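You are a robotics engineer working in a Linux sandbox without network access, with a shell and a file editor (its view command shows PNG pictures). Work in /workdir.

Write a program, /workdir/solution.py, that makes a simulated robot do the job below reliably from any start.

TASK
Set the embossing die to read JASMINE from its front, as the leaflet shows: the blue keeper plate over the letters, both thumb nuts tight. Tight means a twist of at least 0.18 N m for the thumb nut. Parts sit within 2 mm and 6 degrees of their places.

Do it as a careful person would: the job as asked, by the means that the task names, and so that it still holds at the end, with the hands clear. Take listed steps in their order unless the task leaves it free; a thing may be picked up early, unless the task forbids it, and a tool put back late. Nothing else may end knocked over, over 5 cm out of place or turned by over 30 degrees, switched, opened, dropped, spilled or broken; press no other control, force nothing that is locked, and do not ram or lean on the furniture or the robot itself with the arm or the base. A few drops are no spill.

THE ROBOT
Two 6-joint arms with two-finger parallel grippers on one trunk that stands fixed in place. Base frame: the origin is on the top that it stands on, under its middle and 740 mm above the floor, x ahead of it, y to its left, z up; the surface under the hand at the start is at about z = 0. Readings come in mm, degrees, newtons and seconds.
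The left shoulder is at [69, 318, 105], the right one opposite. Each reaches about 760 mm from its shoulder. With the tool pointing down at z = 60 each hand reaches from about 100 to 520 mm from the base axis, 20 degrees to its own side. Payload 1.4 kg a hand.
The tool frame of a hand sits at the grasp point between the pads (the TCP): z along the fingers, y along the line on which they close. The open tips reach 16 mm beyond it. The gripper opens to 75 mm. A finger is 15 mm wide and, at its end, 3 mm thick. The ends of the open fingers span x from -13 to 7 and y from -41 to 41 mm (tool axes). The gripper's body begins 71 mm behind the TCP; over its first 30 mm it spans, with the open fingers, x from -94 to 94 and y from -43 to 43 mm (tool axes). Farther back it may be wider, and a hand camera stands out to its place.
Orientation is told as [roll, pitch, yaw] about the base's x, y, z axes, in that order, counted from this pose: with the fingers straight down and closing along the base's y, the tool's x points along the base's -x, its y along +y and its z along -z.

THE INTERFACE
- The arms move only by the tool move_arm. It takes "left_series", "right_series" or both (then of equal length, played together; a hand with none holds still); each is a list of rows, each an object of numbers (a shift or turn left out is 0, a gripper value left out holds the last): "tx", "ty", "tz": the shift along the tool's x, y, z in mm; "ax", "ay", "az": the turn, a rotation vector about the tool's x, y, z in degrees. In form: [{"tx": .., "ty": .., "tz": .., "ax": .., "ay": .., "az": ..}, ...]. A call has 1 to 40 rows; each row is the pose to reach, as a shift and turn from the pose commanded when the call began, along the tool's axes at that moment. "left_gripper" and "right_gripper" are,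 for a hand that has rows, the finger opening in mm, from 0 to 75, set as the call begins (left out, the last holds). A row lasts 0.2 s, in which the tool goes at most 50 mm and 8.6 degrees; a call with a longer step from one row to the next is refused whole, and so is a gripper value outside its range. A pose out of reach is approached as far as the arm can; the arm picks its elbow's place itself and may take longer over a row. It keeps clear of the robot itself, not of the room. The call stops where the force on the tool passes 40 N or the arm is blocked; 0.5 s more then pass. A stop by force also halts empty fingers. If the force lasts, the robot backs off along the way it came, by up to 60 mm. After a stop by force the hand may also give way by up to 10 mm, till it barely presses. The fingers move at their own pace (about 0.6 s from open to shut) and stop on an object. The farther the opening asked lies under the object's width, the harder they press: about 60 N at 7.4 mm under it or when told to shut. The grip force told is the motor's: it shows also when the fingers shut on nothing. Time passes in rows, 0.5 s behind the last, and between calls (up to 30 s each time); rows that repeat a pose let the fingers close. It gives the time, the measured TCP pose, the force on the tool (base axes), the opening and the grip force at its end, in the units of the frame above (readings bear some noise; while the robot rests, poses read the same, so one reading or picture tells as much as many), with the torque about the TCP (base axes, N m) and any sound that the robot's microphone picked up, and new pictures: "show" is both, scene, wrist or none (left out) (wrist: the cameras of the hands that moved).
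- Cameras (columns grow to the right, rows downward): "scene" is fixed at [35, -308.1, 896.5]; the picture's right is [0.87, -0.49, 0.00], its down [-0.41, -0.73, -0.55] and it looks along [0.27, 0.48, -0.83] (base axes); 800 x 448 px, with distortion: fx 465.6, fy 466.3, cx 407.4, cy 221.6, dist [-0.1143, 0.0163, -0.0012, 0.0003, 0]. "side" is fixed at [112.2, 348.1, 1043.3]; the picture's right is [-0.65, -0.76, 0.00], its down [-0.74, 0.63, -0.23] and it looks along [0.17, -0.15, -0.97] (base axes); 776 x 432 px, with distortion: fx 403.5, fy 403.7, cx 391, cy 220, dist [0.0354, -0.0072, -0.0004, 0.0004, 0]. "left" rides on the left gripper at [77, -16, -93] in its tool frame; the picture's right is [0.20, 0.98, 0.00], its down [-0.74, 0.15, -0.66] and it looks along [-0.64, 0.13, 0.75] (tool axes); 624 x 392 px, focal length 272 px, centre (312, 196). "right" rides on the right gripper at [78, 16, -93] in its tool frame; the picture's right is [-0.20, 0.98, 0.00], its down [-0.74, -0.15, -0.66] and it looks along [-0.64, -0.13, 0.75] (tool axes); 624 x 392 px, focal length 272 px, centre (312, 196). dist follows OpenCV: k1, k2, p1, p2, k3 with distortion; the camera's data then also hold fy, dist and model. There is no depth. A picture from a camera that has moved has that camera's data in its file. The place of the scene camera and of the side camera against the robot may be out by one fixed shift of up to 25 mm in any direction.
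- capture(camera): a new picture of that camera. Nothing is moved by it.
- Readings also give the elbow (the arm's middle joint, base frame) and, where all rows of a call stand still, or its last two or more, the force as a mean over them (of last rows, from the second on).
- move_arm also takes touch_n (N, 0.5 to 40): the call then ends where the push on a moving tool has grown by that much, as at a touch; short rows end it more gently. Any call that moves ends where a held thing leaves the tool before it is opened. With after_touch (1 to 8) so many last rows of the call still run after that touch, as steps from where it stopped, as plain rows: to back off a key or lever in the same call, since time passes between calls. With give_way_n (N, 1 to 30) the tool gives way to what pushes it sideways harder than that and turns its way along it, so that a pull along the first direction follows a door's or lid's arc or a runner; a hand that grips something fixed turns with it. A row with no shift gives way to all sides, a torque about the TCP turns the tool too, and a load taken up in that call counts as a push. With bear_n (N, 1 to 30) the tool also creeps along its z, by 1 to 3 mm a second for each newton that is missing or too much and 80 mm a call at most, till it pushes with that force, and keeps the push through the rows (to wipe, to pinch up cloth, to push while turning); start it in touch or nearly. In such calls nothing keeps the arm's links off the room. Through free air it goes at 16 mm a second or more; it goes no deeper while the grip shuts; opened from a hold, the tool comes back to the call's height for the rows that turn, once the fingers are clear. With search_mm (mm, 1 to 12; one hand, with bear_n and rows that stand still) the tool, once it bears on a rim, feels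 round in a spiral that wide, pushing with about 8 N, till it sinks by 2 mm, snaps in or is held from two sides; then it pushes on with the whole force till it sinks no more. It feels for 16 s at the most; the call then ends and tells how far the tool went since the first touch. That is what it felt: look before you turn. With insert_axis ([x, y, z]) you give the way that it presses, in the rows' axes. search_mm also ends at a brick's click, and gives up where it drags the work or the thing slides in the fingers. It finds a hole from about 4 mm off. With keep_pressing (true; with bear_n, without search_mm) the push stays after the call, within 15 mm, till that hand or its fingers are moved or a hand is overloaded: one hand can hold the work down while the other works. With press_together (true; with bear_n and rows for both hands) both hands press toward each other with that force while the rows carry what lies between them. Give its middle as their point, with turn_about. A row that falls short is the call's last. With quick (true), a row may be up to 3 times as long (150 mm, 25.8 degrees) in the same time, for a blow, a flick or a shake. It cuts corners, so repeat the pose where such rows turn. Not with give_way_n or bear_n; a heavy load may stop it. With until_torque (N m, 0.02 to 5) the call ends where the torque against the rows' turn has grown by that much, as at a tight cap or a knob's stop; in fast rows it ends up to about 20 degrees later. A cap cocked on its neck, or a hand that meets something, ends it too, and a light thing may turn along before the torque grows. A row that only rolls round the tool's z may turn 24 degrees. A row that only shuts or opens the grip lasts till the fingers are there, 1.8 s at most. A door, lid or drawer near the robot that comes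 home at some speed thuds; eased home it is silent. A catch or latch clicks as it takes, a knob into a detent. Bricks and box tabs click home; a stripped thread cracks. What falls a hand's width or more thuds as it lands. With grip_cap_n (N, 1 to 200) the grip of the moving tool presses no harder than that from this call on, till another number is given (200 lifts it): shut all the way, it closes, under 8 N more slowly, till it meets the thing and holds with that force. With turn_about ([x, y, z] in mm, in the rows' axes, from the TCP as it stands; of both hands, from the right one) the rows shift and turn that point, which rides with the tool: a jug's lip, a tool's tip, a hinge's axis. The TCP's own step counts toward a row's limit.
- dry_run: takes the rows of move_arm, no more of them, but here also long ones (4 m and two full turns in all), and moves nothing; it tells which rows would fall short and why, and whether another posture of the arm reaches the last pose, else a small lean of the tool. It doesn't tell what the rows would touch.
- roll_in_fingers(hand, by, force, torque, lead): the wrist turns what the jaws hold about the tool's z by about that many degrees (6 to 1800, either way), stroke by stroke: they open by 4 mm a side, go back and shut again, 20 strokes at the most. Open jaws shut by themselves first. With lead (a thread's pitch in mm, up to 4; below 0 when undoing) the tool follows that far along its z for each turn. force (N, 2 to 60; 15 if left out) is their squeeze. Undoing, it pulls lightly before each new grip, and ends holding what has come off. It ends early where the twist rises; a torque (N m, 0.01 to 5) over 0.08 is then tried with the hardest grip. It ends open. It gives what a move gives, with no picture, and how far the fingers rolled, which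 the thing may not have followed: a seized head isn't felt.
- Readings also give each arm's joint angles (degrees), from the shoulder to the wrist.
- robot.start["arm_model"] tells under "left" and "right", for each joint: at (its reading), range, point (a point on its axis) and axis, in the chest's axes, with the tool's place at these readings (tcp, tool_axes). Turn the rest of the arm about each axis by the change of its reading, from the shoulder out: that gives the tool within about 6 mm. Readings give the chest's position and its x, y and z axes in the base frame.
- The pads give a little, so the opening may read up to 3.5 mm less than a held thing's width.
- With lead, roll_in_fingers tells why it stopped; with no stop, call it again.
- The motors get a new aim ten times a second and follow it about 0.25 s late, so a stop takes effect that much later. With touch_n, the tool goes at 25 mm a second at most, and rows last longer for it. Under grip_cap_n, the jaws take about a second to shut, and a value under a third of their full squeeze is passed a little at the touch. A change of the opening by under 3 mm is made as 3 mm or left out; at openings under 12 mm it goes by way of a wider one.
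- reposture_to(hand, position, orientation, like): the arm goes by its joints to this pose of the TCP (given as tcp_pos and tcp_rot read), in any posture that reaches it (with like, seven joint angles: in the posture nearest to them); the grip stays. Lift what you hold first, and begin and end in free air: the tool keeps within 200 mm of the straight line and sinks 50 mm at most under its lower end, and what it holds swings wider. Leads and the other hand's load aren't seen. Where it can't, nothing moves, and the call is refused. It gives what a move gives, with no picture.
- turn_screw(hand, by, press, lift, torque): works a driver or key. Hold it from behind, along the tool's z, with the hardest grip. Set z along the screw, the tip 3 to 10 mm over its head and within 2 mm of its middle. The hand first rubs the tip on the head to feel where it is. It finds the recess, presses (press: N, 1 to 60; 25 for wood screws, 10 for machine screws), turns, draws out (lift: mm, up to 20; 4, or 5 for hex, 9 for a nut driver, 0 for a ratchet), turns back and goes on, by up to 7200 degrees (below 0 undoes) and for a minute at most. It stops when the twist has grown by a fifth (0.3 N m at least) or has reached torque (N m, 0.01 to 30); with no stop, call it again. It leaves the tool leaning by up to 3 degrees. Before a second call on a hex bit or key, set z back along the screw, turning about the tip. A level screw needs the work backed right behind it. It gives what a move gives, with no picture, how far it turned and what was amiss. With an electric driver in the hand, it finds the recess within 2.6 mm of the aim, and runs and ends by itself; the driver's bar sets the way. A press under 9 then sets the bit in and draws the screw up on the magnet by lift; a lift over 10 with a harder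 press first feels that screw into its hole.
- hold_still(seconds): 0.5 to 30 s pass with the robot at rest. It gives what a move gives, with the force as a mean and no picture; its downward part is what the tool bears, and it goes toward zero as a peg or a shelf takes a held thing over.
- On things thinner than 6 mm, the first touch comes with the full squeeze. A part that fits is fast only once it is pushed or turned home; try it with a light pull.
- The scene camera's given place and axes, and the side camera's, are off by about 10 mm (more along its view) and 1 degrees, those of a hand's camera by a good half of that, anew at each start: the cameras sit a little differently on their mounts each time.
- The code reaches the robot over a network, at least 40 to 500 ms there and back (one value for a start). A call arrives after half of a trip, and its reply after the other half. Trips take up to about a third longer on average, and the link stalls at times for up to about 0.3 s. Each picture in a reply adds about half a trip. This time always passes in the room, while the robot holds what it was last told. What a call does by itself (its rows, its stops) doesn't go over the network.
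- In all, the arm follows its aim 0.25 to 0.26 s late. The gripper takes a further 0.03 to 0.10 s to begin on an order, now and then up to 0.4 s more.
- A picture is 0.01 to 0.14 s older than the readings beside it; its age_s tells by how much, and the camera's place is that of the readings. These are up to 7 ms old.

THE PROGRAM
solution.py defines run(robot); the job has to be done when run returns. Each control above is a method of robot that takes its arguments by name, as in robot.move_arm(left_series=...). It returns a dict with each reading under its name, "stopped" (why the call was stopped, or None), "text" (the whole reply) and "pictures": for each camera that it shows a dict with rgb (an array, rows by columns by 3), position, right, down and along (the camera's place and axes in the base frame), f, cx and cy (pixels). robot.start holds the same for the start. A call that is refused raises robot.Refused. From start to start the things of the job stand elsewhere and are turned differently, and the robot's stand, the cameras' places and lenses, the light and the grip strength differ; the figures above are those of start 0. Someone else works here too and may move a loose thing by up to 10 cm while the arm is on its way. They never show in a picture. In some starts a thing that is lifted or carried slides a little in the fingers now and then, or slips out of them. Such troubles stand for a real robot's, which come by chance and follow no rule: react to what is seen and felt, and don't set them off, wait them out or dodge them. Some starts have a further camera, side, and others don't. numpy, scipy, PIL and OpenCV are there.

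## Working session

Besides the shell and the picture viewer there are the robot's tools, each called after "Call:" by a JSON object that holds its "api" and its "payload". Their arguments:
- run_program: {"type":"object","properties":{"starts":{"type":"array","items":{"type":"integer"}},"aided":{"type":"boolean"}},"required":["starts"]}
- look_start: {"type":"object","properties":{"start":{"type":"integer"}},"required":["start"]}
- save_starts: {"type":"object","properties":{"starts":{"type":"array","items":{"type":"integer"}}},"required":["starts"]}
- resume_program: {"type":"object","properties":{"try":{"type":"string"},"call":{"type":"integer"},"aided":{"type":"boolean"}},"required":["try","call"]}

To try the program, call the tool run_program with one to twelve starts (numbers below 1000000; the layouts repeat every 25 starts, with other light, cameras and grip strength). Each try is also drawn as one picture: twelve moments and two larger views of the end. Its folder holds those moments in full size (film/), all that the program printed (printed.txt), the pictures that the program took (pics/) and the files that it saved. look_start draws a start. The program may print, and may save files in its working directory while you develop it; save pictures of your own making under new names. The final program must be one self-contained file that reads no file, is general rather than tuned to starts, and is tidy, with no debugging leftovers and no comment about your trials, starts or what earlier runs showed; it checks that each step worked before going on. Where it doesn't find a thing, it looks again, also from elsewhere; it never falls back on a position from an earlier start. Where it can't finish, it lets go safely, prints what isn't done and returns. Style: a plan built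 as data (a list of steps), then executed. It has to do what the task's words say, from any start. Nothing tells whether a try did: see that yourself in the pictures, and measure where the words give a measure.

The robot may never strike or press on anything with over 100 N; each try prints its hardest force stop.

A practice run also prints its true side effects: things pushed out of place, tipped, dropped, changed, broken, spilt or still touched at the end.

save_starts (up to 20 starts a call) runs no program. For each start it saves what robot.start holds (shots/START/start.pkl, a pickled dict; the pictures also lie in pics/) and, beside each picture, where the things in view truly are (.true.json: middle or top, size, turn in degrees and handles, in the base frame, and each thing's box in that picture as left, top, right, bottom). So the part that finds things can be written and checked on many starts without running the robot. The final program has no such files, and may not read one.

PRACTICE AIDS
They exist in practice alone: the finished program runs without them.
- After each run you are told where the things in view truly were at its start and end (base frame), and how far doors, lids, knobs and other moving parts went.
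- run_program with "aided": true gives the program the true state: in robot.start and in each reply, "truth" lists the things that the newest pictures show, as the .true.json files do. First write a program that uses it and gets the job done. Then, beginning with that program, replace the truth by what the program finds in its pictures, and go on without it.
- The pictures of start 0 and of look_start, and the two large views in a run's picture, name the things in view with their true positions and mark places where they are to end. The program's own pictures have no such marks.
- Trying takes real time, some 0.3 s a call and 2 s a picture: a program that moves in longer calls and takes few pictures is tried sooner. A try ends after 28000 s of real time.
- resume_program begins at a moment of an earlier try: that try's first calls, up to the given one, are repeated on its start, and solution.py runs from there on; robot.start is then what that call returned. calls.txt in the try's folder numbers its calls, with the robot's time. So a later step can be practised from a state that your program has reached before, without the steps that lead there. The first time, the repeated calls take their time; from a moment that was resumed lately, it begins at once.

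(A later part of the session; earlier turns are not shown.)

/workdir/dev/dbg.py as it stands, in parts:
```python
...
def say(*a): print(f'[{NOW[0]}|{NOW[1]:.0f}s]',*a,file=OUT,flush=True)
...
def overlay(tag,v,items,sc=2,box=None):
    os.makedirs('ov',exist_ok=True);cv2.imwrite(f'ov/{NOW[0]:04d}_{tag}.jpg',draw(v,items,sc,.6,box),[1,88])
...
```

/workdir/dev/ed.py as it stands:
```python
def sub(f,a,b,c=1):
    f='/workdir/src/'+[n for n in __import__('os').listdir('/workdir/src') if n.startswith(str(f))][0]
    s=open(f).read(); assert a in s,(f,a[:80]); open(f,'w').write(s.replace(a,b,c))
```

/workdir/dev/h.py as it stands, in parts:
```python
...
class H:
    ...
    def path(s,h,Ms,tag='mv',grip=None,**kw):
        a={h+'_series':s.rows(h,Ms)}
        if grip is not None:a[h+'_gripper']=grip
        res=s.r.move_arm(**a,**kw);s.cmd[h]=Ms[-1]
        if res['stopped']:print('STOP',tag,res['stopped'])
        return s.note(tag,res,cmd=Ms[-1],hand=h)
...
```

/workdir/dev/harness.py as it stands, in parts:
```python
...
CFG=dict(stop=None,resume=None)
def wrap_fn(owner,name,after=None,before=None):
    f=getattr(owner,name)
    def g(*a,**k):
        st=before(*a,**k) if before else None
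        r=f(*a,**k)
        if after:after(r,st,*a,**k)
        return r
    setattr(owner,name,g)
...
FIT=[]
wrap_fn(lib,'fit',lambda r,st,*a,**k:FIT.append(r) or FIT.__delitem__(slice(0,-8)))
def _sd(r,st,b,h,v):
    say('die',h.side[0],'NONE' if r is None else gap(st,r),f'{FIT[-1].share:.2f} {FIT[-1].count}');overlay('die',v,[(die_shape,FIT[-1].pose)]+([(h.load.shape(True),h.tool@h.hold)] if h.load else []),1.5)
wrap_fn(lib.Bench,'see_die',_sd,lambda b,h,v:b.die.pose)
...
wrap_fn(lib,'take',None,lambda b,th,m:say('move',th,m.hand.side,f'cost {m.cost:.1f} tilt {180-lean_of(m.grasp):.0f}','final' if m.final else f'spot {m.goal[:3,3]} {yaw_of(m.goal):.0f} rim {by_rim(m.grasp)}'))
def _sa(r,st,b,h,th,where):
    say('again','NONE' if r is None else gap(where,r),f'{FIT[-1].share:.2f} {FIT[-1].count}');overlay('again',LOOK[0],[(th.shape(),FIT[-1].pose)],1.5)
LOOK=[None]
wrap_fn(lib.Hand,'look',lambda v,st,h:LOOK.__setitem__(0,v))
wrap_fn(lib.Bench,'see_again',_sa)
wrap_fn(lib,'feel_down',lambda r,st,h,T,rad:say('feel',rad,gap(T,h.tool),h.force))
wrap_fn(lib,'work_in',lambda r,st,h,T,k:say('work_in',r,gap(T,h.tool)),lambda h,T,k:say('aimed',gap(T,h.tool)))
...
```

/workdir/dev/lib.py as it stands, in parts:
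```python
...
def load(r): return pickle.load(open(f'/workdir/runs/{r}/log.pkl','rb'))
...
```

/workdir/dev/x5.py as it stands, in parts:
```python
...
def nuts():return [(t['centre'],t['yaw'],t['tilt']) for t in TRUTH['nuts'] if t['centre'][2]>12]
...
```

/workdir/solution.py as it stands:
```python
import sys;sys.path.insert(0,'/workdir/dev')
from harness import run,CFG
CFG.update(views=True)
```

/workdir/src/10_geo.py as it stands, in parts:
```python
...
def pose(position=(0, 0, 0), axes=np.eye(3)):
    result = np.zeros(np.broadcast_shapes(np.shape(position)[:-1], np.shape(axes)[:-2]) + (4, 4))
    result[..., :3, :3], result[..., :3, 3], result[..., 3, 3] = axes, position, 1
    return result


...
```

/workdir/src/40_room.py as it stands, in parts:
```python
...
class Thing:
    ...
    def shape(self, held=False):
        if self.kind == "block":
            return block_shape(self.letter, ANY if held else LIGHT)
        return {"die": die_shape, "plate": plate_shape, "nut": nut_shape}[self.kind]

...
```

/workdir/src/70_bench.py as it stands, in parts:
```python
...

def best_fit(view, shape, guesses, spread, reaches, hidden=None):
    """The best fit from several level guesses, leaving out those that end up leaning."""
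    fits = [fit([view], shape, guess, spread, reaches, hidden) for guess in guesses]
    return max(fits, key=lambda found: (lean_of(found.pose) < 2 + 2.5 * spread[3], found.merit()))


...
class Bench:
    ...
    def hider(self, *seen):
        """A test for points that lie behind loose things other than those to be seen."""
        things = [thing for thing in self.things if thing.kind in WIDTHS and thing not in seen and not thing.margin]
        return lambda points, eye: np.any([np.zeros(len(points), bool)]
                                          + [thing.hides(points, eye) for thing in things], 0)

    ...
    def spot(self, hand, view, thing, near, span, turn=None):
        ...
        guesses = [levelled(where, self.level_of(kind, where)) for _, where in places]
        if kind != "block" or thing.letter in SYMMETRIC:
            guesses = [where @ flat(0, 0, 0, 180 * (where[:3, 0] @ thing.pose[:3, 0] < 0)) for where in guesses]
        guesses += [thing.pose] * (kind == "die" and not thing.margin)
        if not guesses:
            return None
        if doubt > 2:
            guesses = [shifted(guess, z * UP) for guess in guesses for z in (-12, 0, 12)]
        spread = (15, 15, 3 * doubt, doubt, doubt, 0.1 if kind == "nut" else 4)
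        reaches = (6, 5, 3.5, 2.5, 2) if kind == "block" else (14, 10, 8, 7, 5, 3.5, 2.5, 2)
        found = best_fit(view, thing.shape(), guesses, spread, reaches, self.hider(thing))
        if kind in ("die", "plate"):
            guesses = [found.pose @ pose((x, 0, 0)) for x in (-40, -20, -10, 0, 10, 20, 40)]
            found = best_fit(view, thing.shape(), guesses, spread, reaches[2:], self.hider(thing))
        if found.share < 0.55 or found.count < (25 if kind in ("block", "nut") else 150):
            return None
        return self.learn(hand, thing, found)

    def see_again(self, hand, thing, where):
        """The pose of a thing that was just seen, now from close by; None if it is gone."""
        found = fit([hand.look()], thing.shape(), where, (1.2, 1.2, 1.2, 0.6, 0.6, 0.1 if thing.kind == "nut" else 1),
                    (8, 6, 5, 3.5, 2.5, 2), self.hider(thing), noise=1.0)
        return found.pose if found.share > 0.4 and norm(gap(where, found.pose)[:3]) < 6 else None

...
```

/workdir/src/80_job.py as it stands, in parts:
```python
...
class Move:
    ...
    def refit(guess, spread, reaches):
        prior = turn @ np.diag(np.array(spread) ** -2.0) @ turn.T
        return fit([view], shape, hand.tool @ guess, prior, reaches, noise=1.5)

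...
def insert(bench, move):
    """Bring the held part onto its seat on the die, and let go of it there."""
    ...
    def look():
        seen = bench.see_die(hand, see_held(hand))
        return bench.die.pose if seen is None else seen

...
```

```bash
cd /workdir && cat src/80_job.py src/90_plan.py
```

```text
# ---------------------------------------------------------------- choosing a hand and a grasp

DETOUR = 7.0  # a single grasp that costs more is given up for two


class Move:
    """A hand, its grasp in the part's frame, and the pose that the part is taken to: a seat on the die or a spot."""

    def __init__(self, cost, hand, grasp, goal, final):
        self.cost, self.hand, self.grasp, self.goal, self.final = cost, hand, grasp, goal, final


def wide_opening(thing, grasp):
    return RIM_OPENING if by_rim(thing.pose @ grasp) else min(75.0, WIDTHS[thing.kind] + 19 + 8 * (thing.kind == "plate"))


def taking_costs(hand, thing, tools, own):
    return own + hand.doubt / 2 + awkwardness(hand, thing.pose @ tools, wide_opening(thing, tools[0]), [thing])


def putting_costs(bench, hand, thing, seats, tools):
    return awkwardness(hand, bench.die.pose @ seats[:, None] @ tools, WIDTHS[thing.kind], [thing], 50) + hand.doubt / 2


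def direct_move(bench, thing, seats):
    """The best move that takes a part to one of its seats in one grasp."""
    tools, own = grasps(thing.kind)
    moves = []
    for hand in bench.hands:
        costs = taking_costs(hand, thing, tools, own) + putting_costs(bench, hand, thing, seats, tools)
        seat, k = np.unravel_index(np.argmin(costs), costs.shape)
        moves.append(Move(costs[seat, k] + 0.2 * hand.parked, hand, tools[k], seats[seat], True))
    return min(moves, key=lambda move: move.cost)


def resting(thing, spots, grasp):
    """The part's poses at these spots while a finger is still under its rim."""
    return shifted(spots, 12.5 * UP * (thing.kind == "plate") * by_rim(grasp))


def stopover_move(bench, thing, seats, roughly=False, avoided=()):
    """The best move to a spot on the bench from where a second grasp takes the part to its seat.
    Roughly, only its cost is wanted."""
    def cheapest(options):
        return sorted((option for option in options if np.isfinite(option[0])), key=lambda option: option[0])[:10]

    tools, own = grasps(thing.kind)
    firsts = [option for hand in bench.hands for kinds in ((tools, own), fetching_grasps(thing.kind))
              for option in cheapest(zip(taking_costs(hand, thing, *kinds), itertools.repeat(hand), kinds[0]))]
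    if thing in [hand.load for hand in bench.hands]:
        firsts = [(0, hand, inverse(hand.hold)) for hand in bench.hands if hand.load is thing]
    seconds = [option for hand in bench.hands for option in cheapest(
        zip(own + putting_costs(bench, hand, thing, seats, tools).min(0), itertools.repeat(hand), tools))]
    if not firsts or not seconds:
        raise Trouble(f"the {thing} is out of reach" if seconds else f"the place of the {thing} is out of reach")
    if roughly:
        return Move(sum(min(option[0] for option in options) for options in (firsts, seconds)) + 3, None, None, None, False)

    def costs(options, spots, checked):
        return np.array([cost + awkwardness(hand, resting(thing, spots, grasp) @ grasp,
                                            wide_opening(thing, grasp) if checked else None, [thing], 45, 12)
                         for cost, hand, grasp in options])

    spots = bench.free_spots(thing)
    for other in avoided:
        spots = spots[np.linalg.norm(spots[:, :3, 3] - other.pose[:3, 3], axis=1) > 330]
    detours = np.linalg.norm(spots[:, :3, 3] - thing.pose[:3, 3], axis=1) / 400
    hopes = costs(firsts, spots, False).min(0) + costs(seconds, spots, False).min(0) + detours
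    order = np.argsort(hopes)[:np.isfinite(hopes).sum()]
    for start in range(0, len(order), 150):
        some = order[start:start + 150]
        first = costs(firsts, spots[some], True)
        total = first.min(0) + costs(seconds, spots[some], True).min(0) + detours[some]
        if np.isfinite(total.min()):
            _, hand, grasp = firsts[np.argmin(first[:, np.argmin(total)])]
            return Move(total.min(), hand, grasp, resting(thing, spots[some[np.argmin(total)]], grasp), False)
    raise Trouble(f"there is no room to set the {thing} down")


def choose_move(bench, thing, seats, roughly=False):
    move = direct_move(bench, thing, seats)
    return move if move.cost < DETOUR else stopover_move(bench, thing, seats, roughly)


def pocket_seat(k):
    return flat(POCKETS[k], 0, -POCKET_DEPTH)


def seats_of(bench, thing):
    """The poses, in the die's frame, that a part may end in."""
    if thing.kind == "block":
        return pocket_seat(WORD.index(thing.letter))[None]
    if thing.kind == "plate":
        return flat(0, 0, 0, np.array([0, 180]))
    taken = [nut.seat[0, 3] for nut in bench.all("nut") if nut.seat is not None]
    return flat(next(x for x in STUDS if x not in taken), 0, PLATE_TOP, np.arange(0, 360, 15))


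def letter_order(bench):
    """The word's blocks, beginning at the end that leaves the fingers more room in the tray and on the die."""
    def cost(blocks):
        total, poses = 0, [block.pose for block in blocks]
        for block in blocks:
            try:
                total += choose_move(bench, block, seats_of(bench, block), roughly=True).cost
            except Trouble:
                total += 100
            block.pose = bench.die.pose @ seats_of(bench, block)[0]
        for block, where in zip(blocks, poses):
            block.pose = where
        return total
    blocks = [bench.block(letter) for letter in WORD]
    return min((blocks, blocks[::-1]), key=cost)


# ---------------------------------------------------------------- handling the parts

# Heights above its seat at which a part first meets the die, and at which it is home or safely on its way.
ENTRY = {"block": 10.0, "plate": 26.5, "nut": 18.5}
HOME = {"block": 0.0, "plate": 0.0, "nut": 9.0}
RUB = 1.5
TRIES = [(0, 0), (0, 0), (2, 0), (-2, 0), (0, 2), (0, -2), (3, 3), (-3, -3), (3, -3), (-3, 3)]


def lowest(hand, tool):
    """The height of the held part's lowest point at a pose of the tool."""
    balls = hand.load.balls()
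    return (apply(tool @ hand.hold, balls[:, :3])[:, 2] - balls[:, 3]).min() + 3


def check_grip(hand):
    expected = {"plate": 8.0, "nut": 11.7}[hand.load.kind] if by_rim(inverse(hand.hold)) else WIDTHS[hand.load.kind]
    if not expected - 4 < hand.width < expected + 4:
        raise Trouble(f"the {hand.load} is not held as it should be")


def see_held(hand):
    """Check on the part in the fingers, and note it if it has slid; gives the view."""
    view = hand.look()
    check_grip(hand)
    shape, turn = hand.load.shape(held=True), np.kron(np.eye(2), hand.tool[:3, :3])

    def refit(guess, spread, reaches):
        prior = turn @ np.diag(np.array(spread) ** -2.0) @ turn.T
        return fit([view], shape, hand.tool @ guess, prior, reaches, noise=1.5)

    found = refit(hand.hold, (0.6, 0.3, 0.6, 0.3, 1, 0.3), (4, 3, 2))
    middle = pose(TIP - (0, 0, 5))
    slid = max((refit(middle @ nudge(np.array([x, 0, z, 0, pitch, 0])) @ inverse(middle) @ hand.hold,
                      (4, 0.3, 4, 0.3, 10, 0.3), (8, 6, 5, 3.5, 2.5, 2))
                for x, z, pitch in ((0, 0, 0), (-4, 0, 0), (4, 0, 0), (0, 4, 0), (0, 0, -10), (0, 0, 10))), key=Fit.merit)
    if slid.share > max(found.share + 0.12, 0.5) and slid.count > 1.25 * found.count:
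        found = slid
    if found.share > 0.35:
        hand.hold = inverse(hand.tool) @ found.pose
    hand.load.pose = hand.tool @ hand.hold
    return view


def take(bench, thing, move):
    """Pick a part up. Gives False, with the part's place corrected, if it has to be planned anew."""
    hand, grasp, expected = move.hand, move.grasp, thing.pose
    hand.travel(above(expected @ grasp, 35), opening=wide_opening(thing, grasp))
    where = bench.spot(hand, hand.look(), thing, expected[:3, 3], 20, 9)
    if where is not None and (norm(gap(expected, thing.pose)) > 12
                              or np.isinf(awkwardness(hand, thing.pose @ grasp, None, lift=25))):
        return False
    for stage in range(3):
        if where is None:
            hand.glide(above(expected @ grasp, 35))
            bench.find_again(thing)
            return False
        tool = above(where @ grasp, 1.5) if by_rim(grasp) else where @ grasp
        if stage == 2 or stage and norm(gap(hand.tool, tool)[:3]) < 2:
            break
        if not stage and norm(gap(hand.tool, tool)[:2]) > 4:
            hand.glide(shifted(tool, (hand.tool[2, 3] - tool[2, 3]) * UP), 6)
        hand.glide(tool, 6)
        hand.settle(tool, 1.0, 1.2, 2)
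        if hand.tool[2, 3] > tool[2, 3] + 8:
            raise Trouble(f"the fingers do not get down beside the {thing}")
        where = bench.see_again(hand, thing, where)
    if by_rim(grasp):
        tool = where @ grasp
        for share in (0.4, -0.06):
            hand.glide(shifted(tool, (above(tool, 0) - tool)[:3, 3] * share), 2, press=2)
    hand.grip(0)
    hand.load, hand.hold = thing, between_pads(inverse(hand.tool) @ where, thing.kind)
    check_grip(hand)
    hand.glide(above(tool, 40 + max(0, where[2, 3] - lowest(hand, tool))), 6)
    check_grip(hand)
    return True


def let_go(hand, where, opening):
    hand.load.pose, hand.load = where, None
    hand.grip(opening)


def set_down(hand, move):
    """Put the held part on a spot of the bench."""
    thing = hand.load
    tool = move.goal @ (move.grasp if by_rim(move.grasp) else inverse(hand.hold))
    touching = shifted(tool, max(0, -lowest(hand, tool)) * UP)
    hand.travel(shifted(touching, 35 * UP))
    check_grip(hand)
    hand.glide(touching, 4, press=2)
    let_go(hand, levelled(move.goal, 0), RIM_OPENING if by_rim(tool) else WIDTHS[thing.kind] + 12)
    thing.margin = 1
    if by_rim(tool):
        hand.glide(shifted(tool, 2 * UP), 5)
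        hand.glide(above(tool, 2), 3)
    hand.glide(above(hand.goal, 40))


def sink(hand, tool):
    """Go down toward a pose with a tremor."""
    turns = np.arange(8)[:, None]
    way = shifted(tool, np.maximum(0, 1 - (turns + 1) / 5) * (hand.tool[2, 3] - tool[2, 3]) * UP)
    hand.drive(np.vstack([hand.aim(way) + TREMOR * (-1) ** turns, hand.aim(tool)]))


def rub(hand, tool, radius, sway):
    """Bear down lightly at a pose with a tremor, circling round it and swaying about the vertical."""
    turns = np.arange(16)[:, None]
    angles = turns * np.pi / 8
    steps = np.c_[radius * np.cos(angles), radius * np.sin(angles), np.zeros((16, 3)), sway * np.sin(2 * angles)]
    hand.drive(np.vstack([hand.aim(moved(tool, steps)) + TREMOR * (-1) ** turns, hand.aim(tool)]), press=RUB)


def work_in(hand, tool, kind):
    """Work the held part down toward a pose of the tool; gives whether it got home."""
    radii, stuck, height = [1.5, 3], False, hand.tool[2, 3] - tool[2, 3]
    while height > HOME[kind] + 1.5 and (radii or not stuck):
        if stuck:
            rub(hand, shifted(tool, height * UP), radii.pop(0), 1.0 * (kind == "plate"))
        else:
            sink(hand, shifted(tool, max(min(height, ENTRY[kind]) - 5, HOME[kind] - 2.5) * UP))
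        before, height = height, hand.tool[2, 3] - tool[2, 3]
        stuck = height > min(before, ENTRY[kind]) - 2.5
        if not stuck:
            tool, radii = pose(np.r_[hand.tool[:2, 3], tool[2, 3]], tool[:3, :3]), [1, 2, 3, 2, 3]
    return height < HOME[kind] + 3


def insert(bench, move):
    """Bring the held part onto its seat on the die, and let go of it there."""
    hand, seat = move.hand, move.goal
    thing, die = hand.load, bench.die.pose
    entry = ENTRY[thing.kind]

    def target(height, aside=(0, 0)):
        return shifted(die @ seat @ inverse(hand.hold), (*aside, height))

    def look():
        seen = bench.see_die(hand, see_held(hand))
        return bench.die.pose if seen is None else seen

    hand.travel(target(entry + 22))
    die = look()
    for aside in TRIES:
        hand.glide(target(entry + 5, aside), 5)
        for _ in range(3):
            hand.settle(target(entry + 5, aside), 0.5, 2, 3)
            die = look()
            if norm(gap(hand.tool, target(0, aside))[:2]) < 0.8:
                break
        if work_in(hand, target(0, aside), thing.kind):
            check_grip(hand)
            thing.seat = seat
            let_go(hand, bench.die.pose @ seat, WIDTHS[thing.kind] + 9)
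            hand.glide(shifted(hand.tool, 45 * UP), 8)
            return
        hand.glide(target(entry + 12), 5)
    raise Trouble(f"the {thing} does not go onto its seat")


def bring(bench, thing):
    """Fetch a part and seat it, by way of the bench top where one grasp cannot do both."""
    for _ in range(7):
        if thing.margin:
            bench.seek(thing)
        move = choose_move(bench, thing, seats_of(bench, thing))
        if take(bench, thing, move):
            if move.final:
                return insert(bench, move)
            set_down(move.hand, move)
    raise Trouble(f"the {thing} cannot be picked up")


# ---------------------------------------------------------------- screwing a nut down

TIGHT, STROKE_GRIP, STROKE_OPENING = 0.28, 24.0, 42.0


def stroke_poses(bench, nut):
    """The hand and the tool's poses, in the die's frame, for the longest clockwise stroke round a stud."""
    yaws, options = np.arange(720, 0, -5.0), []
    for hand, tilt in itertools.product(bench.hands, (0, 10, 20, 28, 34, 40, 45)):
        tools = flat(*nut.seat[:3, 3] + UP, yaws) @ nut_pinch(0, tilt)
        joints = hand.aim(bench.die.pose @ tools)
        free = hand.leeway(joints) > 7
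        if free.any():
            free[free] = hand.room(joints[free], STROKE_OPENING, ignore=[nut], alone=True) > 2
        runs = [list(run) for good, run in itertools.groupby(range(len(yaws)), free.__getitem__) if good]
        options += [(5 * len(run) - tilt - 20 * hand.doubt, hand, tools[run]) for run in runs if len(run) > 5]
    if not options:
        raise Trouble("no hand can turn the nut")
    return max(options, key=lambda option: option[0])[1:]


def nut_height(bench, hand, nut):
    """The die's pose, and how high the nut stands above its seat (None if it is not on its stud)."""
    view = hand.look()
    die = bench.see_die(hand, view)
    die = bench.die.pose if die is None else die
    found = max((fit([view], nut_shape, shifted(die @ nut.seat, z * UP), (0.4, 0.4, 6, 0.2, 0.2, 0.1),
                     (6, 5, 3.5, 2.5, 2), noise=2.0) for z in (0, 3, 6, 9, 12)), key=Fit.merit)
    return die, (inverse(die @ nut.seat) @ found.pose)[2, 3] if found.share > 0.4 else None


def tighten(hand, die, tools):
    """Turn slowly with the hardest grip; gives whether the nut has resisted as a tight one does."""
    hand.follow(np.array([hand.joints, hand.aim(die @ tools[0])]))
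    hand.grip(0)
    postures = hand.aim(die @ tools[:9])
    stopped = hand.drive(np.vstack([between(a, b, 2.5)[1:] for a, b in zip(postures, postures[1:])]),
                         may_stop=True, until_torque=TIGHT)
    hand.grip(STROKE_OPENING)
    return bool(stopped) and "torque" in stopped


def screw_down(bench, nut):
    hand, tools = stroke_poses(bench, nut)
    at = len(tools) // 2
    hand.travel(shifted(bench.die.pose @ tools[at], 40 * UP), opening=STROKE_OPENING)
    die, height = nut_height(bench, hand, nut)
    if height is None:
        nut.seat, nut.margin = None, 1
        raise Trouble("the nut is not on its stud")
    hand.glide(die @ tools[at], 6)
    for stroke in range(4 + 3600 // (5 * len(tools))):
        postures = hand.aim(die @ tools)
        hand.follow(np.vstack([hand.joints, postures[at::-1]]))
        hand.settle(die @ tools[0], 1.5, 1.5, 1)
        hand.grip(STROKE_GRIP)
        stopped = hand.follow(postures, may_stop=True, until_torque=0.15)
        at = np.argmin(np.abs(postures - hand.joints).sum(1))
        hand.grip(STROKE_OPENING)
        if stopped or stroke % 3 == 2:
            die, height = nut_height(bench, hand, nut)
            if height is not None and height < (2 if stopped else 0.6):
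                at = min(at, len(tools) - 9)
                if tighten(hand, die, tools[at:]):
                    hand.glide(shifted(hand.tool, 45 * UP), 8)
                    return
    raise Trouble("the nut does not come down tight")


# ---------------------------------------------------------------- the steps

def find_die(bench):
    bench.survey()
    bench.refresh_views()
    bench.survey()
    first = bench.seek(bench.die)
    for hand in (first, first.other):
        bench.calibrate(hand)
    if bench.find_front() > 0:
        bench.calibration.turn_die()
        bench.die.pose = bench.die.pose @ flat(0, 0, 0, 180)


def find_parts(bench):
    bench.read_tray()
    bench.correct_cameras()
    bench.find_leaflet(20)
    bench.seek(bench.all("plate")[0])
    while len(bench.all("nut")) < len(STUDS):
        known = [nut.pose[:2, 3] for nut in bench.all("nut")]
        where = next(where for _, where, _ in bench.candidates("nut", 3)
                     if all(norm(where[:2, 3] - place) > 22 for place in known))
        bench.things.append(Thing("nut", where, 15))
        bench.seek(bench.things[-1])


def next_fetch(bench):
    """Of the plate and the nuts that lie too far for a proper grasp: the easiest one to bring nearer, and how.
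    If none can be had, a nut that may be in the way."""
    def moves(parts, avoided=()):
        for part in parts:
            with contextlib.suppress(Trouble):
                yield part, stopover_move(bench, part, seats_of(bench, part), avoided=avoided)

    loose = [part for part in bench.all("nut") + bench.all("plate") if part.seat is None]
    for part in loose:
        if part.margin:
            bench.seek(part)
    far = [part for part in loose if direct_move(bench, part, seats_of(bench, part)).cost >= DETOUR]
    beside = [nut for nut in loose if nut.kind == "nut" and any(0 < apart(nut, part) < 200 for part in far)]
    options = list(moves(far)) or list(moves(beside, far))
    return min(options, key=lambda option: option[1].cost, default=(None, None))


def fetch_far_parts(bench):
    for _ in range(8):
        part, move = next_fetch(bench)
        if part is None:
            return
        if take(bench, part, move):
            set_down(move.hand, move)


def lay_plate(bench):
    bring(bench, bench.all("plate")[0])


def fasten_nut(bench, stud):
    nut = next((nut for nut in bench.all("nut") if nut.seat is not None and nut.seat[0, 3] == stud), None)
    if nut is None:
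        nut = min((nut for nut in bench.all("nut") if nut.seat is None),
                  key=lambda nut: direct_move(bench, nut, seats_of(bench, nut)).cost)
        bring(bench, nut)
    screw_down(bench, nut)


def clear_hands(bench):
    for hand in bench.hands:
        hand.park()


SURVEY = [("find the die and its front", find_die), ("find the letters, the plate and the nuts", find_parts)]


def assembly(bench):
    return ([("fetch the far parts", fetch_far_parts)]
            + [(f"set the {block}", bring, block) for block in letter_order(bench)]
            + [("lay the keeper plate", lay_plate)]
            + [(f"fasten nut {n + 1}", fasten_nut, stud) for n, stud in enumerate(STUDS)])


def recover(bench):
    """After a trouble: get the hands empty and clear of the work."""
    for hand in bench.hands:
        thing = hand.load
        if thing and hand.width < 5:
            let_go(hand, levelled(hand.tool @ hand.hold, 0), 40)
            thing.margin = 1
        if not hand.parked:
            hand.glide(shifted(hand.tool, 40 * UP), 6, may_stop=True)
        if hand.load:
            set_down(hand, stopover_move(bench, thing, seats_of(bench, thing)))


def perform(bench, step):
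    name, action, *arguments = step
    for _ in range(4):
        try:
            action(bench, *arguments)
            print(f"done: {name}")
            return True
        except (Trouble, bench.robot.Refused) as trouble:
            print(f"trouble with '{name}': {trouble}")
            recover(bench)
    return False


def run(robot):
    bench = Bench(robot)
    plan = list(SURVEY)
    while plan and perform(bench, plan[0]):
        if plan.pop(0) == SURVEY[-1]:
            plan += assembly(bench)
    clear_hands(bench)
    if plan:
        print("NOT DONE: " + "; ".join(step[0] for step in plan))
```

```bash
cd /workdir && cat dev/t28.py dev/t29.py dev/t23.py dev/t19.py dev/t20.py; cat dev/t18.py
```

```text
from t23 import *
run='034_start0';V=views(run)
true={312:8,329:5.5,345:3,361:.1,398:8,415:5.5,431:3,446:.4,453:0}
for n,s in dieviews(run):
    if n<379 and n not in true:continue
    b,step=state(run,n);v=V[n];tool=v.camera@inverse(v.mount);D=shifted(b.die.pose,.6*UP)
    parts=[p for p in b.things if p.seat is not None and p.kind!='nut']
    H=[Thing('nut',flat(*apply(tool,TIP)-(0,0,7),yaw_of(tool)))] if v.opening<35 else [Thing('nut',D@flat(x,0,z)) for x in STUDS for z in(8,16)]
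    hid=lambda P,e:np.any([t.hides(P,e) for t in H],0)
    x=STUDS[n>370];pt=D@flat(x,0,8);sh=filled_die_shape(parts);sp=(2,2,1.2,.4,.4,.4)
    f=max([fit([v],sh,D,sp,(4,3,2,2),hid,1.,st) for st in ((0,0,0),(2,0,0),(-2,0,0),(0,2,0),(0,-2,0))]+[fit([v],sh,D,sp,(10,7,5,3.5,2.5,2),hid,1.)],key=Fit.merit)
    seat=f.pose@flat(x,0,8);o=f'{gap(np.eye(4),inverse(pt)@seat)} {f.share:.2f}'
    if n in true:
        for noise,sxy in((.5,.6),(2,.4),(4,.3)):
            g=max([fit([v],nut_shape,shifted(seat,z*UP),(sxy,sxy,6,.2,.2,.1),(6,5,3.5,2.5,2),None,noise) for z in(0,3,6,9)],key=Fit.merit)
            o+=f' | {(inverse(seat)@g.pose)[:3,3]} {g.share:.2f}'
    print(n,true.get(n),o)
from t23 import *
import lib
run='034_start0';V=views(run);LOG,STATE=load(run)
b,_=state(run,270);h=b.hands[1];plate=b.all('plate')[0]
st={n:(cmd,rd) for n,side,cmd,rd,*_ in STATE if side=='right'}
def tool(n):
    cmd,rd=st[n];q=solve_joints('right',rd);return true_tool('right',q,h.errors,np.tanh((solve_joints('right',cmd)-q)/.3))
P=shifted(b.die.pose,.6*UP)@plate.seat;ref=inverse(tool(263))@P
print(ref[:3,3])
ims=[]
for n in(215,219,223,243):
    v=V[n];T=v.camera@inverse(v.mount)
    G=(V[219].camera@inverse(v.mount) if n==215 else T)@ref
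    G=levelled(G,G[2,3]) if n<243 else G
    if n<223:G=levelled(G,14)
    for noise,sp in((.5,(15,15,3,1,1,4)),(1.5,(5,5,1.2,.4,.4,2)),(3,(5,5,1.2,.4,.4,2))):
        f=fit([v],plate_shape,G,sp,(10,7,5,3.5,2.5,2),None,noise)
        print(n,noise,gap(np.eye(4),inverse(G)@f.pose),f'{f.share:.2f}',f.count)
        if noise==.5:ims.append(draw(v,[(plate_shape,f.pose)],2,.7,(100,0,500,300)))
sheet(ims,2)
from t20 import *
import re
def dieviews(run):
    return [(int(m[1]),m[2]) for m in re.finditer(r'^\[(\d+)\|\d+s\] die (\w)',open(f'/workdir/runs/{run}/out.txt').read(),re.M)]
def state(run,n):
    c=max((int(f.split('_')[-1][:-4]),f) for f in glob.glob(f'/workdir/runs/{run}/ck_*') if int(f.split('_')[-1][:-4])<n)[1]
    return U(open(c,'rb')).load()[0]
if __name__=='__main__':
  for run,lo,hi in(('034_start0',60,460),('034_start3',170,430)):
    V=views(run);print(run)
    for n,s in dieviews(run):
        if not lo<n<hi:continue
        b,step=state(run,n);v=V[n];h=b.hands[s=='r'];tool=v.camera@inverse(v.mount);D=b.die.pose
        parts=[p for p in b.things if p.seat is not None and p.kind!='nut']
        k='block' if 'set' in step else 'plate' if 'plate' in step else 'nut'
        hold={'block':flat(0,0,0),'plate':0,'nut':0}
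        # approximate held part as a hider
        H=[]
        if k=='plate':H=[Thing('plate',flat(*apply(tool,TIP)-(0,0,4),yaw_of(D)))]
        elif k=='block':H=[Thing('block',flat(*apply(tool,TIP)-(0,0,15),yaw_of(D)),1)]
        else:H=[Thing('nut',flat(*apply(tool,TIP)-(0,0,7),yaw_of(tool)))] if v.opening<35 else [Thing('nut',D@flat(x,0,z)) for x in STUDS for z in(8,16)]
        hid=lambda P,e:np.any([t.hides(P,e) for t in H],0)
        out=[]
        pt=D@pose(apply(inverse(D),apply(tool,TIP))*(1,0,0)+(0,0,0 if k=='block' else 26))
        for sp,noise in(((3,3,2,.6,.6,.6),.5),((2,2,1.2,.35,.35,.35),2.)):
            f=fit([v],filled_die_shape(parts),D,sp,(10,7,5,3.5,2.5,2),hid,noise)
            g=gap(np.eye(4),inverse(pt)@f.pose@inverse(D)@pt);out.append(f'{g} {f.share:.2f} {f.count}')
        print(n,k,len(parts),*out)
from lib import *
def views(run):
    out={}
    for n,side,rgb,cam,mount,w in pickle.load(open(f'/workdir/runs/{run}/views.pkl','rb')):
        v=View(dict(rgb=rgb,f=272,cx=312,cy=196,position=cam[:3,3],right=cam[:3,0],down=cam[:3,1],along=cam[:3,2]));v.opening=w;mask_fingers(v,mount,w);v.mount=mount;out[n]=v
    return out
if __name__=='__main__':
  V=views('031_start4');D=flat(340,195,24,46)
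  for n in(37,39,41):
    v=V[n];sc,w=search([v],PATTERNS['die'],D[:3,3],28,2.5,46+np.arange(-9,10,3))[0];print(n,round(sc,2),gap(D,w))
    for x in(-40,-20,0,20,40):
        f=fit([v],die_shape,D@pose((x,0,0)),(15,15,3,1,1,4),(8,7,5,3.5,2.5,2));print(x,round(f.share,2),f.count,gap(np.eye(4),inverse(D)@f.pose))
from t19 import *
class U(pickle.Unpickler):
    def persistent_load(s,i):return None
def ck(run,name):return U(open(glob.glob(f'/workdir/runs/{run}/ck_{name}*')[0],'rb')).load()[0][0]
if __name__=='__main__':
    V=views('034_start0');b=ck('034_start0','fasten1');D=b.die.pose
    ims=[]
    for n,box in((285,(230,0,410,260)),(312,(200,60,380,200)),(384,(230,0,410,260))):
        v=V[n];ims.append(draw(v,[(closed_die_shape,D)],3.3,.7,box))
    rm=sheet(ims,3)
import os;os.chdir('/tmp')
from harness import *
L=pickle.load(open('/workdir/dev/layouts.pkl','rb'))
class R:pass
def bench_for(s):
    r=R();r.start=start(s);b=Bench(r);b.survey();T=L[s]['things'];tray=b.all('tray')[0];leaf=b.all('leaflet')[0];del b.things[1:]
    b.things.append(Thing('die',flat(*L[s]['die'][:2],24,L[s]['die'][2])))
    import lay
    b.views={n:lay.true_view(s,n) for n in b.views}
    for t in T:
        n=t['name'];x,y,_=t['centre'];P=flat(x,y,t['foot_top_z'][0],t['yaw'])
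        k={'letter tray':'tray','plate rest':'rest','keeper plate':'plate','thumb nut':'nut','leaflet':'leaflet'}.get(n,'block')
        if k=='leaflet':P=flat(x,y,0,t['yaw'])@pose((0,-25,0))
        b.things.append(Thing(k,P,20*(k=='leaflet'),n[7].upper() if k=='block' else None))
    if not b.all('leaflet'):leaf.margin=20;b.things.append(leaf)
    for h in b.hands:h.doubt=1
    return b
if __name__=='__main__':
  for s in map(int,sys.argv[1:]):
    b=bench_for(s);o=[];t0=time.time()
    def name(th,m):return f"{th.letter or th.kind[:2]}{m.hand.side[0]}{180-lean_of(m.grasp):.0f}:{m.cost:.1f}"+('' if m.final else '@%d,%d>'%tuple(m.goal[:2,3]))
    def do(th):
        seats=seats_of(b,th)
        for _ in range(3):
            try:m=lib.choose_move(b,th,seats)
            except Trouble as e:o.append(f'!!{e}');break
            o.append(name(th,m))
            if m.final:break
            th.pose=levelled(m.goal,0)
        th.seat=seats[0];th.pose=b.die.pose@th.seat
    order=letter_order(b) if all(b.block(c) for c in WORD) else []
    for _ in range(5):
        th,m=next_fetch(b)
        if th is None:break
        o.append(name(th,m));th.pose=levelled(m.goal,0)
    o.append('|')
    for th in order:do(th)
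    do(b.all('plate')[0])
    for _ in range(2):
        n=min((n for n in b.all('nut') if n.seat is None),key=lambda n:direct_move(b,n,seats_of(b,n)).cost)
        do(n);h,T=stroke_poses(b,n);o.append(f'[{h.side[0]}{5*len(T)}/{180-lean_of(T[0]):.0f}]')
    print(s,*o,'%.0fs'%(time.time()-t0),flush=True)
```

```bash
cd /workdir && cat > /tmp/e1.py <<'EOF'
import sys;sys.path.insert(0,'/workdir/dev')
from ed import sub
sub(70,'''def best_fit(view, shape, guesses, spread, reaches, hidden=None):
    """The best fit from several level guesses, leaving out those that end up leaning."""
    fits = [fit([view], shape, guess, spread, reaches, hidden) for guess in guesses]''','''def best_fit(view, shape, guesses, spread, reaches, hidden, noise):
    """The best fit from several level guesses, leaving out those that end up leaning."""
    fits = [fit([view], shape, guess, spread, reaches, hidden, noise) for guess in guesses]''')
sub(70,'''        spread = (15, 15, 3 * doubt, doubt, doubt, 0.1 if kind == "nut" else 4)
        reaches = (6, 5, 3.5, 2.5, 2) if kind == "block" else (14, 10, 8, 7, 5, 3.5, 2.5, 2)
        found = best_fit(view, thing.shape(), guesses, spread, reaches, self.hider(thing))
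''','''        spread, noise = np.array([15, 15, 3 * doubt, doubt, doubt, 0.1 if kind == "nut" else 4]), 0.5
        if kind == "plate":
            spread, noise = 0.45 * spread, 1.5
        reaches = (6, 5, 3.5, 2.5, 2) if kind == "block" else (14, 10, 8, 7, 5, 3.5, 2.5, 2)
        found = best_fit(view, thing.shape(), guesses, spread, reaches, self.hider(thing), noise)
''')
sub(70,'''reaches[2:], self.hider(thing))''','''reaches[2:], self.hider(thing), noise)''')
sub(70,'''        found = fit([hand.look()], thing.shape(), where, (1.2, 1.2, 1.2, 0.6, 0.6, 0.1 if thing.kind == "nut" else 1),
                    (8, 6, 5, 3.5, 2.5, 2), self.hider(thing), noise=1.0)
''','''        view, spread = hand.look(), (1.2, 1.2, 1.2, 0.6, 0.6, 0.1 if thing.kind == "nut" else 1)
        found = max((fit([view], thing.shape(), where, spread, (8, 6, 5, 3.5, 2.5, 2), self.hider(thing), 1.0, (0, y, 0))
                     for y in ((0, -2.5, 2.5) if thing.kind == "plate" else (0,))), key=Fit.merit)
''')
sub(80,'''    found = refit(hand.hold, (0.6, 0.3, 0.6, 0.3, 1, 0.3), (4, 3, 2))
''','''    found = refit(hand.hold, (0.6, 0.3, 0.6, 0.3, 1, 0.3), (4, 3, 2))
    if hand.load.kind == "plate":
        found = max((refit(hand.hold @ pose((x, 0, 0)), (2, 0.3, 0.6, 0.3, 1, 0.3), (4, 3, 2))
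                     for x in (0, -5, 5, -10, 10)), key=Fit.merit)
''')
s=open('/workdir/dev/harness.py').read()
s=s.replace('''wrap_fn(lib,'feel_down',lambda r,st,h,T,rad:say('feel',rad,gap(T,h.tool),h.force))''','''wrap_fn(lib,'sink',lambda r,st,h,T:say('sink',gap(T,h.tool),h.force))
wrap_fn(lib,'rub',lambda r,st,h,T,rad,sw:say('rub',rad,gap(T,h.tool),h.force))''')
s=s.replace('''wrap_fn(lib,'fit',lambda r,st,*a,**k:FIT.append(r) or FIT.__delitem__(slice(0,-8)))''','''def _ft(r,st,views,shape,*a,**k):r.shape=shape;FIT.append(r);del FIT[:-14]
wrap_fn(lib,'fit',_ft)''')
s=s.replace('''    say('die',h.side[0],'NONE' if r is None else gap(st,r),f'{FIT[-1].share:.2f} {FIT[-1].count}');overlay('die',v,[(die_shape,FIT[-1].pose)]''','''    f=max(FIT[-6:],key=Fit.merit)
    say('die',h.side[0],'NONE' if r is None else gap(st,r),f'{f.share:.2f} {f.count}');overlay('die',v,[(f.shape,f.pose)]''')
s=s.replace('''f'{FIT[-1].share:.2f} {FIT[-1].count}');overlay('again',LOOK[0],[(th.shape(),FIT[-1].pose)],1.5)''','''f'{f.share:.2f} {f.count}');overlay('again',LOOK[0],[(th.shape(),f.pose)],1.5)''').replace('''def _sa(r,st,b,h,th,where):
''','''def _sa(r,st,b,h,th,where):
    f=max(FIT[-3 if th.kind=='plate' else -1:],key=Fit.merit)
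''')
open('/workdir/dev/harness.py','w').write(s)
EOF
python3 /tmp/e1.py && cat > build.sh <<'EOF'
#!/bin/sh
# build.sh final -> self-contained solution.py ; build.sh dev "CFG args" -> harness
cd /workdir
if [ "$1" = final ]; then cat src/*.py > solution.py; else
printf "import sys;sys.path.insert(0,'/workdir/dev')\nfrom harness import run,CFG\nCFG.update(%s)\n" "${2:-views=True}" > solution.py; fi
EOF
chmod +x build.sh; cat > src/00_head.py <<'EOF'
"""Sets the embossing die to read JASMINE, lays the keeper plate over the letters and tightens both thumb nuts.

The fixed cameras give rough places, and the hands' cameras the exact ones. The bolted-down die serves to learn how far
the arms' readings are off. The plan is a list of steps (SURVEY and assembly, at the end of the file); each step checks
its own result and is tried again after a trouble.
"""

EOF
cd dev && time python3 t18.py 0 1 2 3 4 5 6 7 8 9 10 11 12 13 14 15 16 17 18 19 20 21 22 23 24 2>&1 | cut -c1-330
```

```text
0 | Jl8:1.7 Al8:1.7 Sl8:1.7 Ml8:1.9 Il8:1.7 Nl0:2.8 El8:2.0 plr24:2.6 nul0:2.0 [l240/0] nur0:1.9 [l235/0] 6s
1 nur66:6.9@480,-160> pll66:8.6@390,-190> | Jl16:2.0 Al16:2.1 Sl16:2.2 Ml24:2.4 Il24:2.4 Nl30:2.7 El30:2.8 plr24:2.9 nur10:2.2 [l235/0] nul45:3.4 [l105/45] 14s
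2 nur66:7.2@480,-160> pll66:8.8@480,-250> | Jl16:2.0 Al16:2.1 Sl16:2.2 Ml24:2.4 Il24:2.4 Nl30:3.0 El30:2.9 plr24:2.9 nur10:2.2 [l235/0] nur40:3.2 [l105/45] 14s
3 nur66:7.1@480,-160> nul28:4.8@330,-10> plr66:7.9@570,-190> | Er38:2.8 Nr35:2.7 Ir30:2.6 Mr24:2.4 Sr24:2.5 Ar24:2.3 Jr24:2.4 plr24:2.9 nur10:2.2 [r225/10] nur45:3.4 [r80/45] 15s
4 | Jl8:1.8 Al16:2.1 Sl8:2.0 Ml38:2.9 Il16:2.2 Nl44:3.2 El35:2.8 pll0:1.9 nul0:1.8 [l235/0] nul0:1.7 [l240/0] 6s
5 nul66:7.1@480,-160> | Jl16:2.0 Al16:2.1 Sl16:2.2 Ml24:2.4 Il24:2.4 Nl30:2.7 El30:2.8 pll40:3.3 nur10:2.2 [l235/0] nur40:3.2 [l105/45] 10s
6 | Jl8:1.7 Al8:2.0 Sl8:1.9 Ml30:2.7 Il16:2.1 Nl38:3.0 El30:2.6 pll0:1.8 nul0:1.7 [l235/0] nul0:1.7 [l245/0] 6s
7 nur66:7.0@450,-220> | Er38:2.9 Nr35:2.8 Ir30:2.6 Mr30:2.5 Sr24:2.4 Ar24:2.3 Jr16:2.3 pll44:3.7 nur10:2.3 [r225/10] nur45:3.4 [r75/45] 7s
8 nur66:6.9@480,-160> nul66:7.5@510,80> plr66:9.3@630,-220> | Er38:2.9 Nr8:3.5@150,-70> Nr35:2.8 Ir30:2.6 Mr24:2.5 Sr24:2.4 Ar24:2.4 Jr16:2.3 plr30:3.1 nur10:2.3 [r225/10] nur45:3.5 [r75/45] 19s
9 | Jl8:1.7 Al8:1.7 Sl8:1.9 Ml8:1.9 Il8:1.9 Nl8:1.8 El8:1.8 plr24:2.6 nul0:1.9 [l240/0] nur0:1.9 [l230/0] 6s
10 nul66:6.9@480,-190> plr66:7.9@600,-280> | Jl16:2.0 Al16:2.1 Sl16:2.2 Ml24:2.4 Il24:2.4 Nl8:3.3@150,-40> Nl30:2.6 El30:2.9 plr24:2.9 nur10:2.2 [l235/0] nur40:3.2 [l105/45] 16s
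11 | Jl8:1.7 Al8:2.1 Sl8:1.9 Ml30:2.6 Il16:2.1 Nl38:3.0 El30:2.6 pll0:1.8 nul0:1.7 [l235/0] nul0:1.7 [l245/0] 5s
12 nur66:6.9@510,-220> nul66:7.1@450,-130> pll66:8.9@540,-340> | Er38:2.8 Nr35:2.7 Ir30:2.6 Mr30:2.5 Sr30:2.6 Ar24:2.4 Jr24:2.4 plr24:2.9 nur10:2.3 [r225/10] nur45:3.4 [r75/45] 17s
13 | El8:2.9 Nl8:2.7 Il8:1.9 Ml8:2.0 Sl8:1.8 Al8:1.7 Jl8:1.7 pll16:2.5 nul0:1.8 [l240/0] nul0:2.0 [l235/0] 5s
14 | El8:3.1 Nl16:3.2@300,590> Nl8:1.9 Il8:2.2 Ml16:3.0 Sl8:2.0 Al8:1.8 Jl8:1.8 pll24:2.7 nul0:1.7 [l240/0] nul0:1.9 [l235/0] 7s
15 nur66:6.8@450,-100> plr66:7.7@570,-190> | Jl16:2.0 Al16:2.1 Sl16:2.2 Ml24:2.4 Il24:2.4 Nl8:3.3@150,-40> Nl30:2.6 El30:2.9 plr24:2.9 nur10:2.2 [l235/0] nur40:3.4 [l105/45] 16s
16 | El8:2.1 Nl8:2.3 Il8:1.8 Ml8:2.0 Sl8:1.8 Al8:1.8 Jl8:1.7 plr16:2.5 nul0:1.7 [l245/0] nul0:1.7 [l210/10] 7s
17 nur66:6.8@510,-220> nur66:6.9@450,-130> pll66:8.8@420,-220> | Er38:3.0 Nr8:3.5@180,-100> Nr35:2.8 Ir30:2.6 Mr24:2.7 Sr24:2.4 Ar24:2.3 Jr16:2.2 plr24:3.0 nur10:2.3 [r225/10] nur45:3.4 [r75/45] 18s
18 | El0:2.5 Nl8:2.3 Il8:2.0 Ml8:2.1 Sl8:1.9 Al8:1.8 Jl8:1.8 pll16:2.4 nul0:1.7 [l240/0] nul0:1.8 [l235/0] 5s
19 | Jl8:1.7 Al16:2.1 Sl8:2.0 Ml38:2.9 Il16:2.2 Nl44:3.2 El35:2.8 pll0:1.8 nul0:1.7 [l235/0] nul0:1.7 [l245/0] 6s
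20 nur66:6.8@480,-190> nur66:6.9@420,-130> plr66:9.0@600,-310> | Er38:2.8 Nr35:2.7 Ir30:2.6 Mr30:2.5 Sr24:2.4 Ar24:2.3 Jr16:2.2 plr30:3.0 nur10:2.2 [r225/10] nur45:3.4 [r75/45] 17s
21 | El8:2.7 Nl8:2.4 Il8:1.9 Ml8:1.9 Sl8:1.7 Al8:1.7 Jl8:1.7 pll16:2.4 nul0:1.7 [l240/0] nul0:1.8 [l235/0] 6s
22 | El24:2.4 Nl30:3.1 Il16:2.0 Ml30:2.7 Sl8:1.8 Al8:1.8 Jl8:1.7 pll0:1.8 nul0:1.7 [l240/0] nul0:1.8 [l240/0] 7s
23 | Jl8:1.7 Al16:2.1 Sl8:2.0 Ml35:2.9 Il16:2.2 Nl42:3.2 El30:2.9 pll0:1.9 nul0:1.7 [l235/0] nul0:1.7 [l240/0] 7s
24 | El8:3.0 Nl8:3.1 Il8:2.3 Ml16:2.9 Sl8:2.0 Al8:1.8 Jl8:1.8 pll24:2.7 nul0:1.7 [l240/0] nul0:1.7 [l235/0] 7s
real	5m26.075s
user	6m53.507s
sys	0m12.748s
```

```bash
cd /workdir && ./build.sh dev && cat solution.py
```

```text
import sys;sys.path.insert(0,'/workdir/dev')
from harness import run,CFG
CFG.update(views=True)
```

Call:
{"api": "run_program", "payload": {"starts": [3,4], "aided": true}}

```text
start 3: the program ran to its end; ended at 886 s after 347 calls; force stops 0; side effects: none; picture: runs/035_start3/film.png
truly, at the start (base frame, mm): letter j block middle [368.0, 95.0, 19.0], turned 25.0 degrees; letter a block middle [325.0, 75.0, 19.0], turned 25.0 degrees; letter s block middle [345.0, 146.0, 19.0], turned 25.0 degrees; letter m block middle [214.0, 85.0, 19.0], turned 25.0 degrees; letter i block middle [301.0, 126.0, 19.0], turned 25.0 degrees; letter n block middle [194.0, 14.0, 19.0], turned 25.0 degrees; letter e block middle [238.0, 34.0, 19.0], turned 25.0 degrees; keeper plate middle [748.0, 125.0, 18.0], turned 31.0 degrees; thumb nut middle [592.0, 88.0, 9.0], turned 104.0 degrees; thumb nut middle [774.0, -104.0, 9.0], turned 26.0 degrees; leaflet middle [555.0, 333.0, 133.0], turned -1.0 degrees; letter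 l block middle [258.0, 105.0, 19.0], turned 25.0 degrees; letter tray middle [270.0, 80.0, 7.0], turned 25.0 degrees; letter o block middle [281.0, 54.0, 19.0], turned 25.0 degrees; letter t block middle [171.0, 65.0, 19.0], turned 25.0 degrees; plate rest middle [748.0, 125.0, 7.0], turned 31.0 degrees
truly, at the end (base frame, mm): letter j block middle [460.0, -40.0, 29.0], turned 0.0 degrees; letter a block middle [480.0, -40.0, 29.0], turned 0.0 degrees; letter s block middle [500.0, -40.0, 29.0], turned 1.0 degrees; letter m block middle [520.0, -40.0, 29.0], turned 0.0 degrees; letter i block middle [540.0, -40.0, 29.0], turned 0.0 degrees; letter n block middle [560.0, -40.0, 29.0], turned 0.0 degrees; letter e block middle [580.0, -40.0, 29.0], turned 1.0 degrees; keeper plate middle [520.0, -39.0, 28.0], turned 0.0 degrees; thumb nut middle [414.0, -40.0, 49.0], turned 28.0 degrees; thumb nut middle [512.0, -249.0, 9.0], turned 33.0 degrees; letter o block middle [281.0, 54.0, 19.0], turned 25.0 degrees; letter tray middle [270.0, 80.0, 7.0], turned 25.0 degrees; letter l block middle [258.0, 105.0, 19.0], turned 25.0 degrees; letter t block middle [171.0, 65.0, 19.0], turned 25.0 degrees; plate rest middle [739.0, 119.0, 7.0], turned 31.0 degrees; leaflet middle [555.0, 333.0, 133.0], turned -1.0 degrees
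trouble with 'fasten nut 1': the right arm cannot reach that far
trouble with 'fasten nut 1': the right arm cannot reach that far
form(bench, plan[0]):
                   ~~~~~~~^^^^^^^^^^^^^^^^
  File "/workdir/dev/harness.py", line 9, in g
    r=f(*a,**k)
  File "/workdir/src/90_plan.py", line 105, in perform
    recover(bench)
    ~~~~~~~^^^^^^^
  File "/workdir/src/90_plan.py", line 91, in recover
    hand.glide(shifted(hand.tool, 40 * UP), 6, may_stop=True)
    ~~~~~~~~~~^^^^^^^^^^^^^^^^^^^^^^^^^^^^^^^^^^^^^^^^^^^^^^^
  File "/workdir/src/50_hand.py", line 220, in glide
    postures = self.line(self.tool, tool, int(norm(gap(self.tool, tool)) / 8) + 1)
  File "/workdir/src/50_hand.py", line 215, in line
    raise Trouble(f"the {self.side} arm cannot reach that far")
lib.Trouble: the right arm cannot reach that far

start 4: the program ran to its end; ended at 2005 s after 682 calls; force stops 0; side effects: none; picture: runs/035_start4/film.png
truly, at the start (base frame, mm): letter j block middle [497.0, 380.0, 19.0], turned -159.0 degrees; letter a block middle [542.0, 397.0, 19.0], turned -159.0 degrees; letter s block middle [517.0, 327.0, 19.0], turned -159.0 degrees; letter m block middle [651.0, 379.0, 19.0], turned -159.0 degrees; letter i block middle [562.0, 345.0, 19.0], turned -159.0 degrees; letter n block middle [676.0, 448.0, 19.0], turned -159.0 degrees; letter e block middle [631.0, 431.0, 19.0], turned -159.0 degrees; keeper plate middle [291.0, -15.0, 18.0], turned -149.0 degrees; thumb nut middle [111.0, 95.0, 9.0], turned -152.0 degrees; thumb nut middle [127.0, -46.0, 9.0], turned -120.0 degrees; leaflet middle [497.0, -101.0, 133.0], turned -130.0 degrees; plate rest middle [291.0, -15.0, 7.0], turned -149.0 degrees; letter o block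 middle [586.0, 414.0, 19.0], turned -159.0 degrees
truly, at the end (base frame, mm): letter j block middle [389.0, 233.0, 29.0], turned -135.0 degrees; letter a block middle [375.0, 220.0, 29.0], turned -135.0 degrees; letter s block middle [361.0, 205.0, 29.0], turned -135.0 degrees; letter m block middle [346.0, 191.0, 29.0], turned -135.0 degrees; letter i block middle [333.0, 177.0, 29.0], turned -135.0 degrees; letter n block middle [318.0, 162.0, 29.0], turned -136.0 degrees; letter e block middle [304.0, 149.0, 29.0], turned -135.0 degrees; keeper plate middle [346.0, 190.0, 28.0], turned -135.0 degrees; thumb nut middle [421.0, 266.0, 41.0], turned -35.0 degrees; thumb nut middle [272.0, 116.0, 41.0], turned -91.0 degrees; letter o block middle [586.0, 414.0, 19.0], turned -159.0 degrees; letter tray middle [596.0, 388.0, 7.0], turned -159.0 degrees; letter l block middle [606.0, 362.0, 19.0], turned -159.0 degrees
trouble with 'set the letter N': the letter N cannot be picked up
trouble with 'set the letter N': the letter N does not go onto its seat
```

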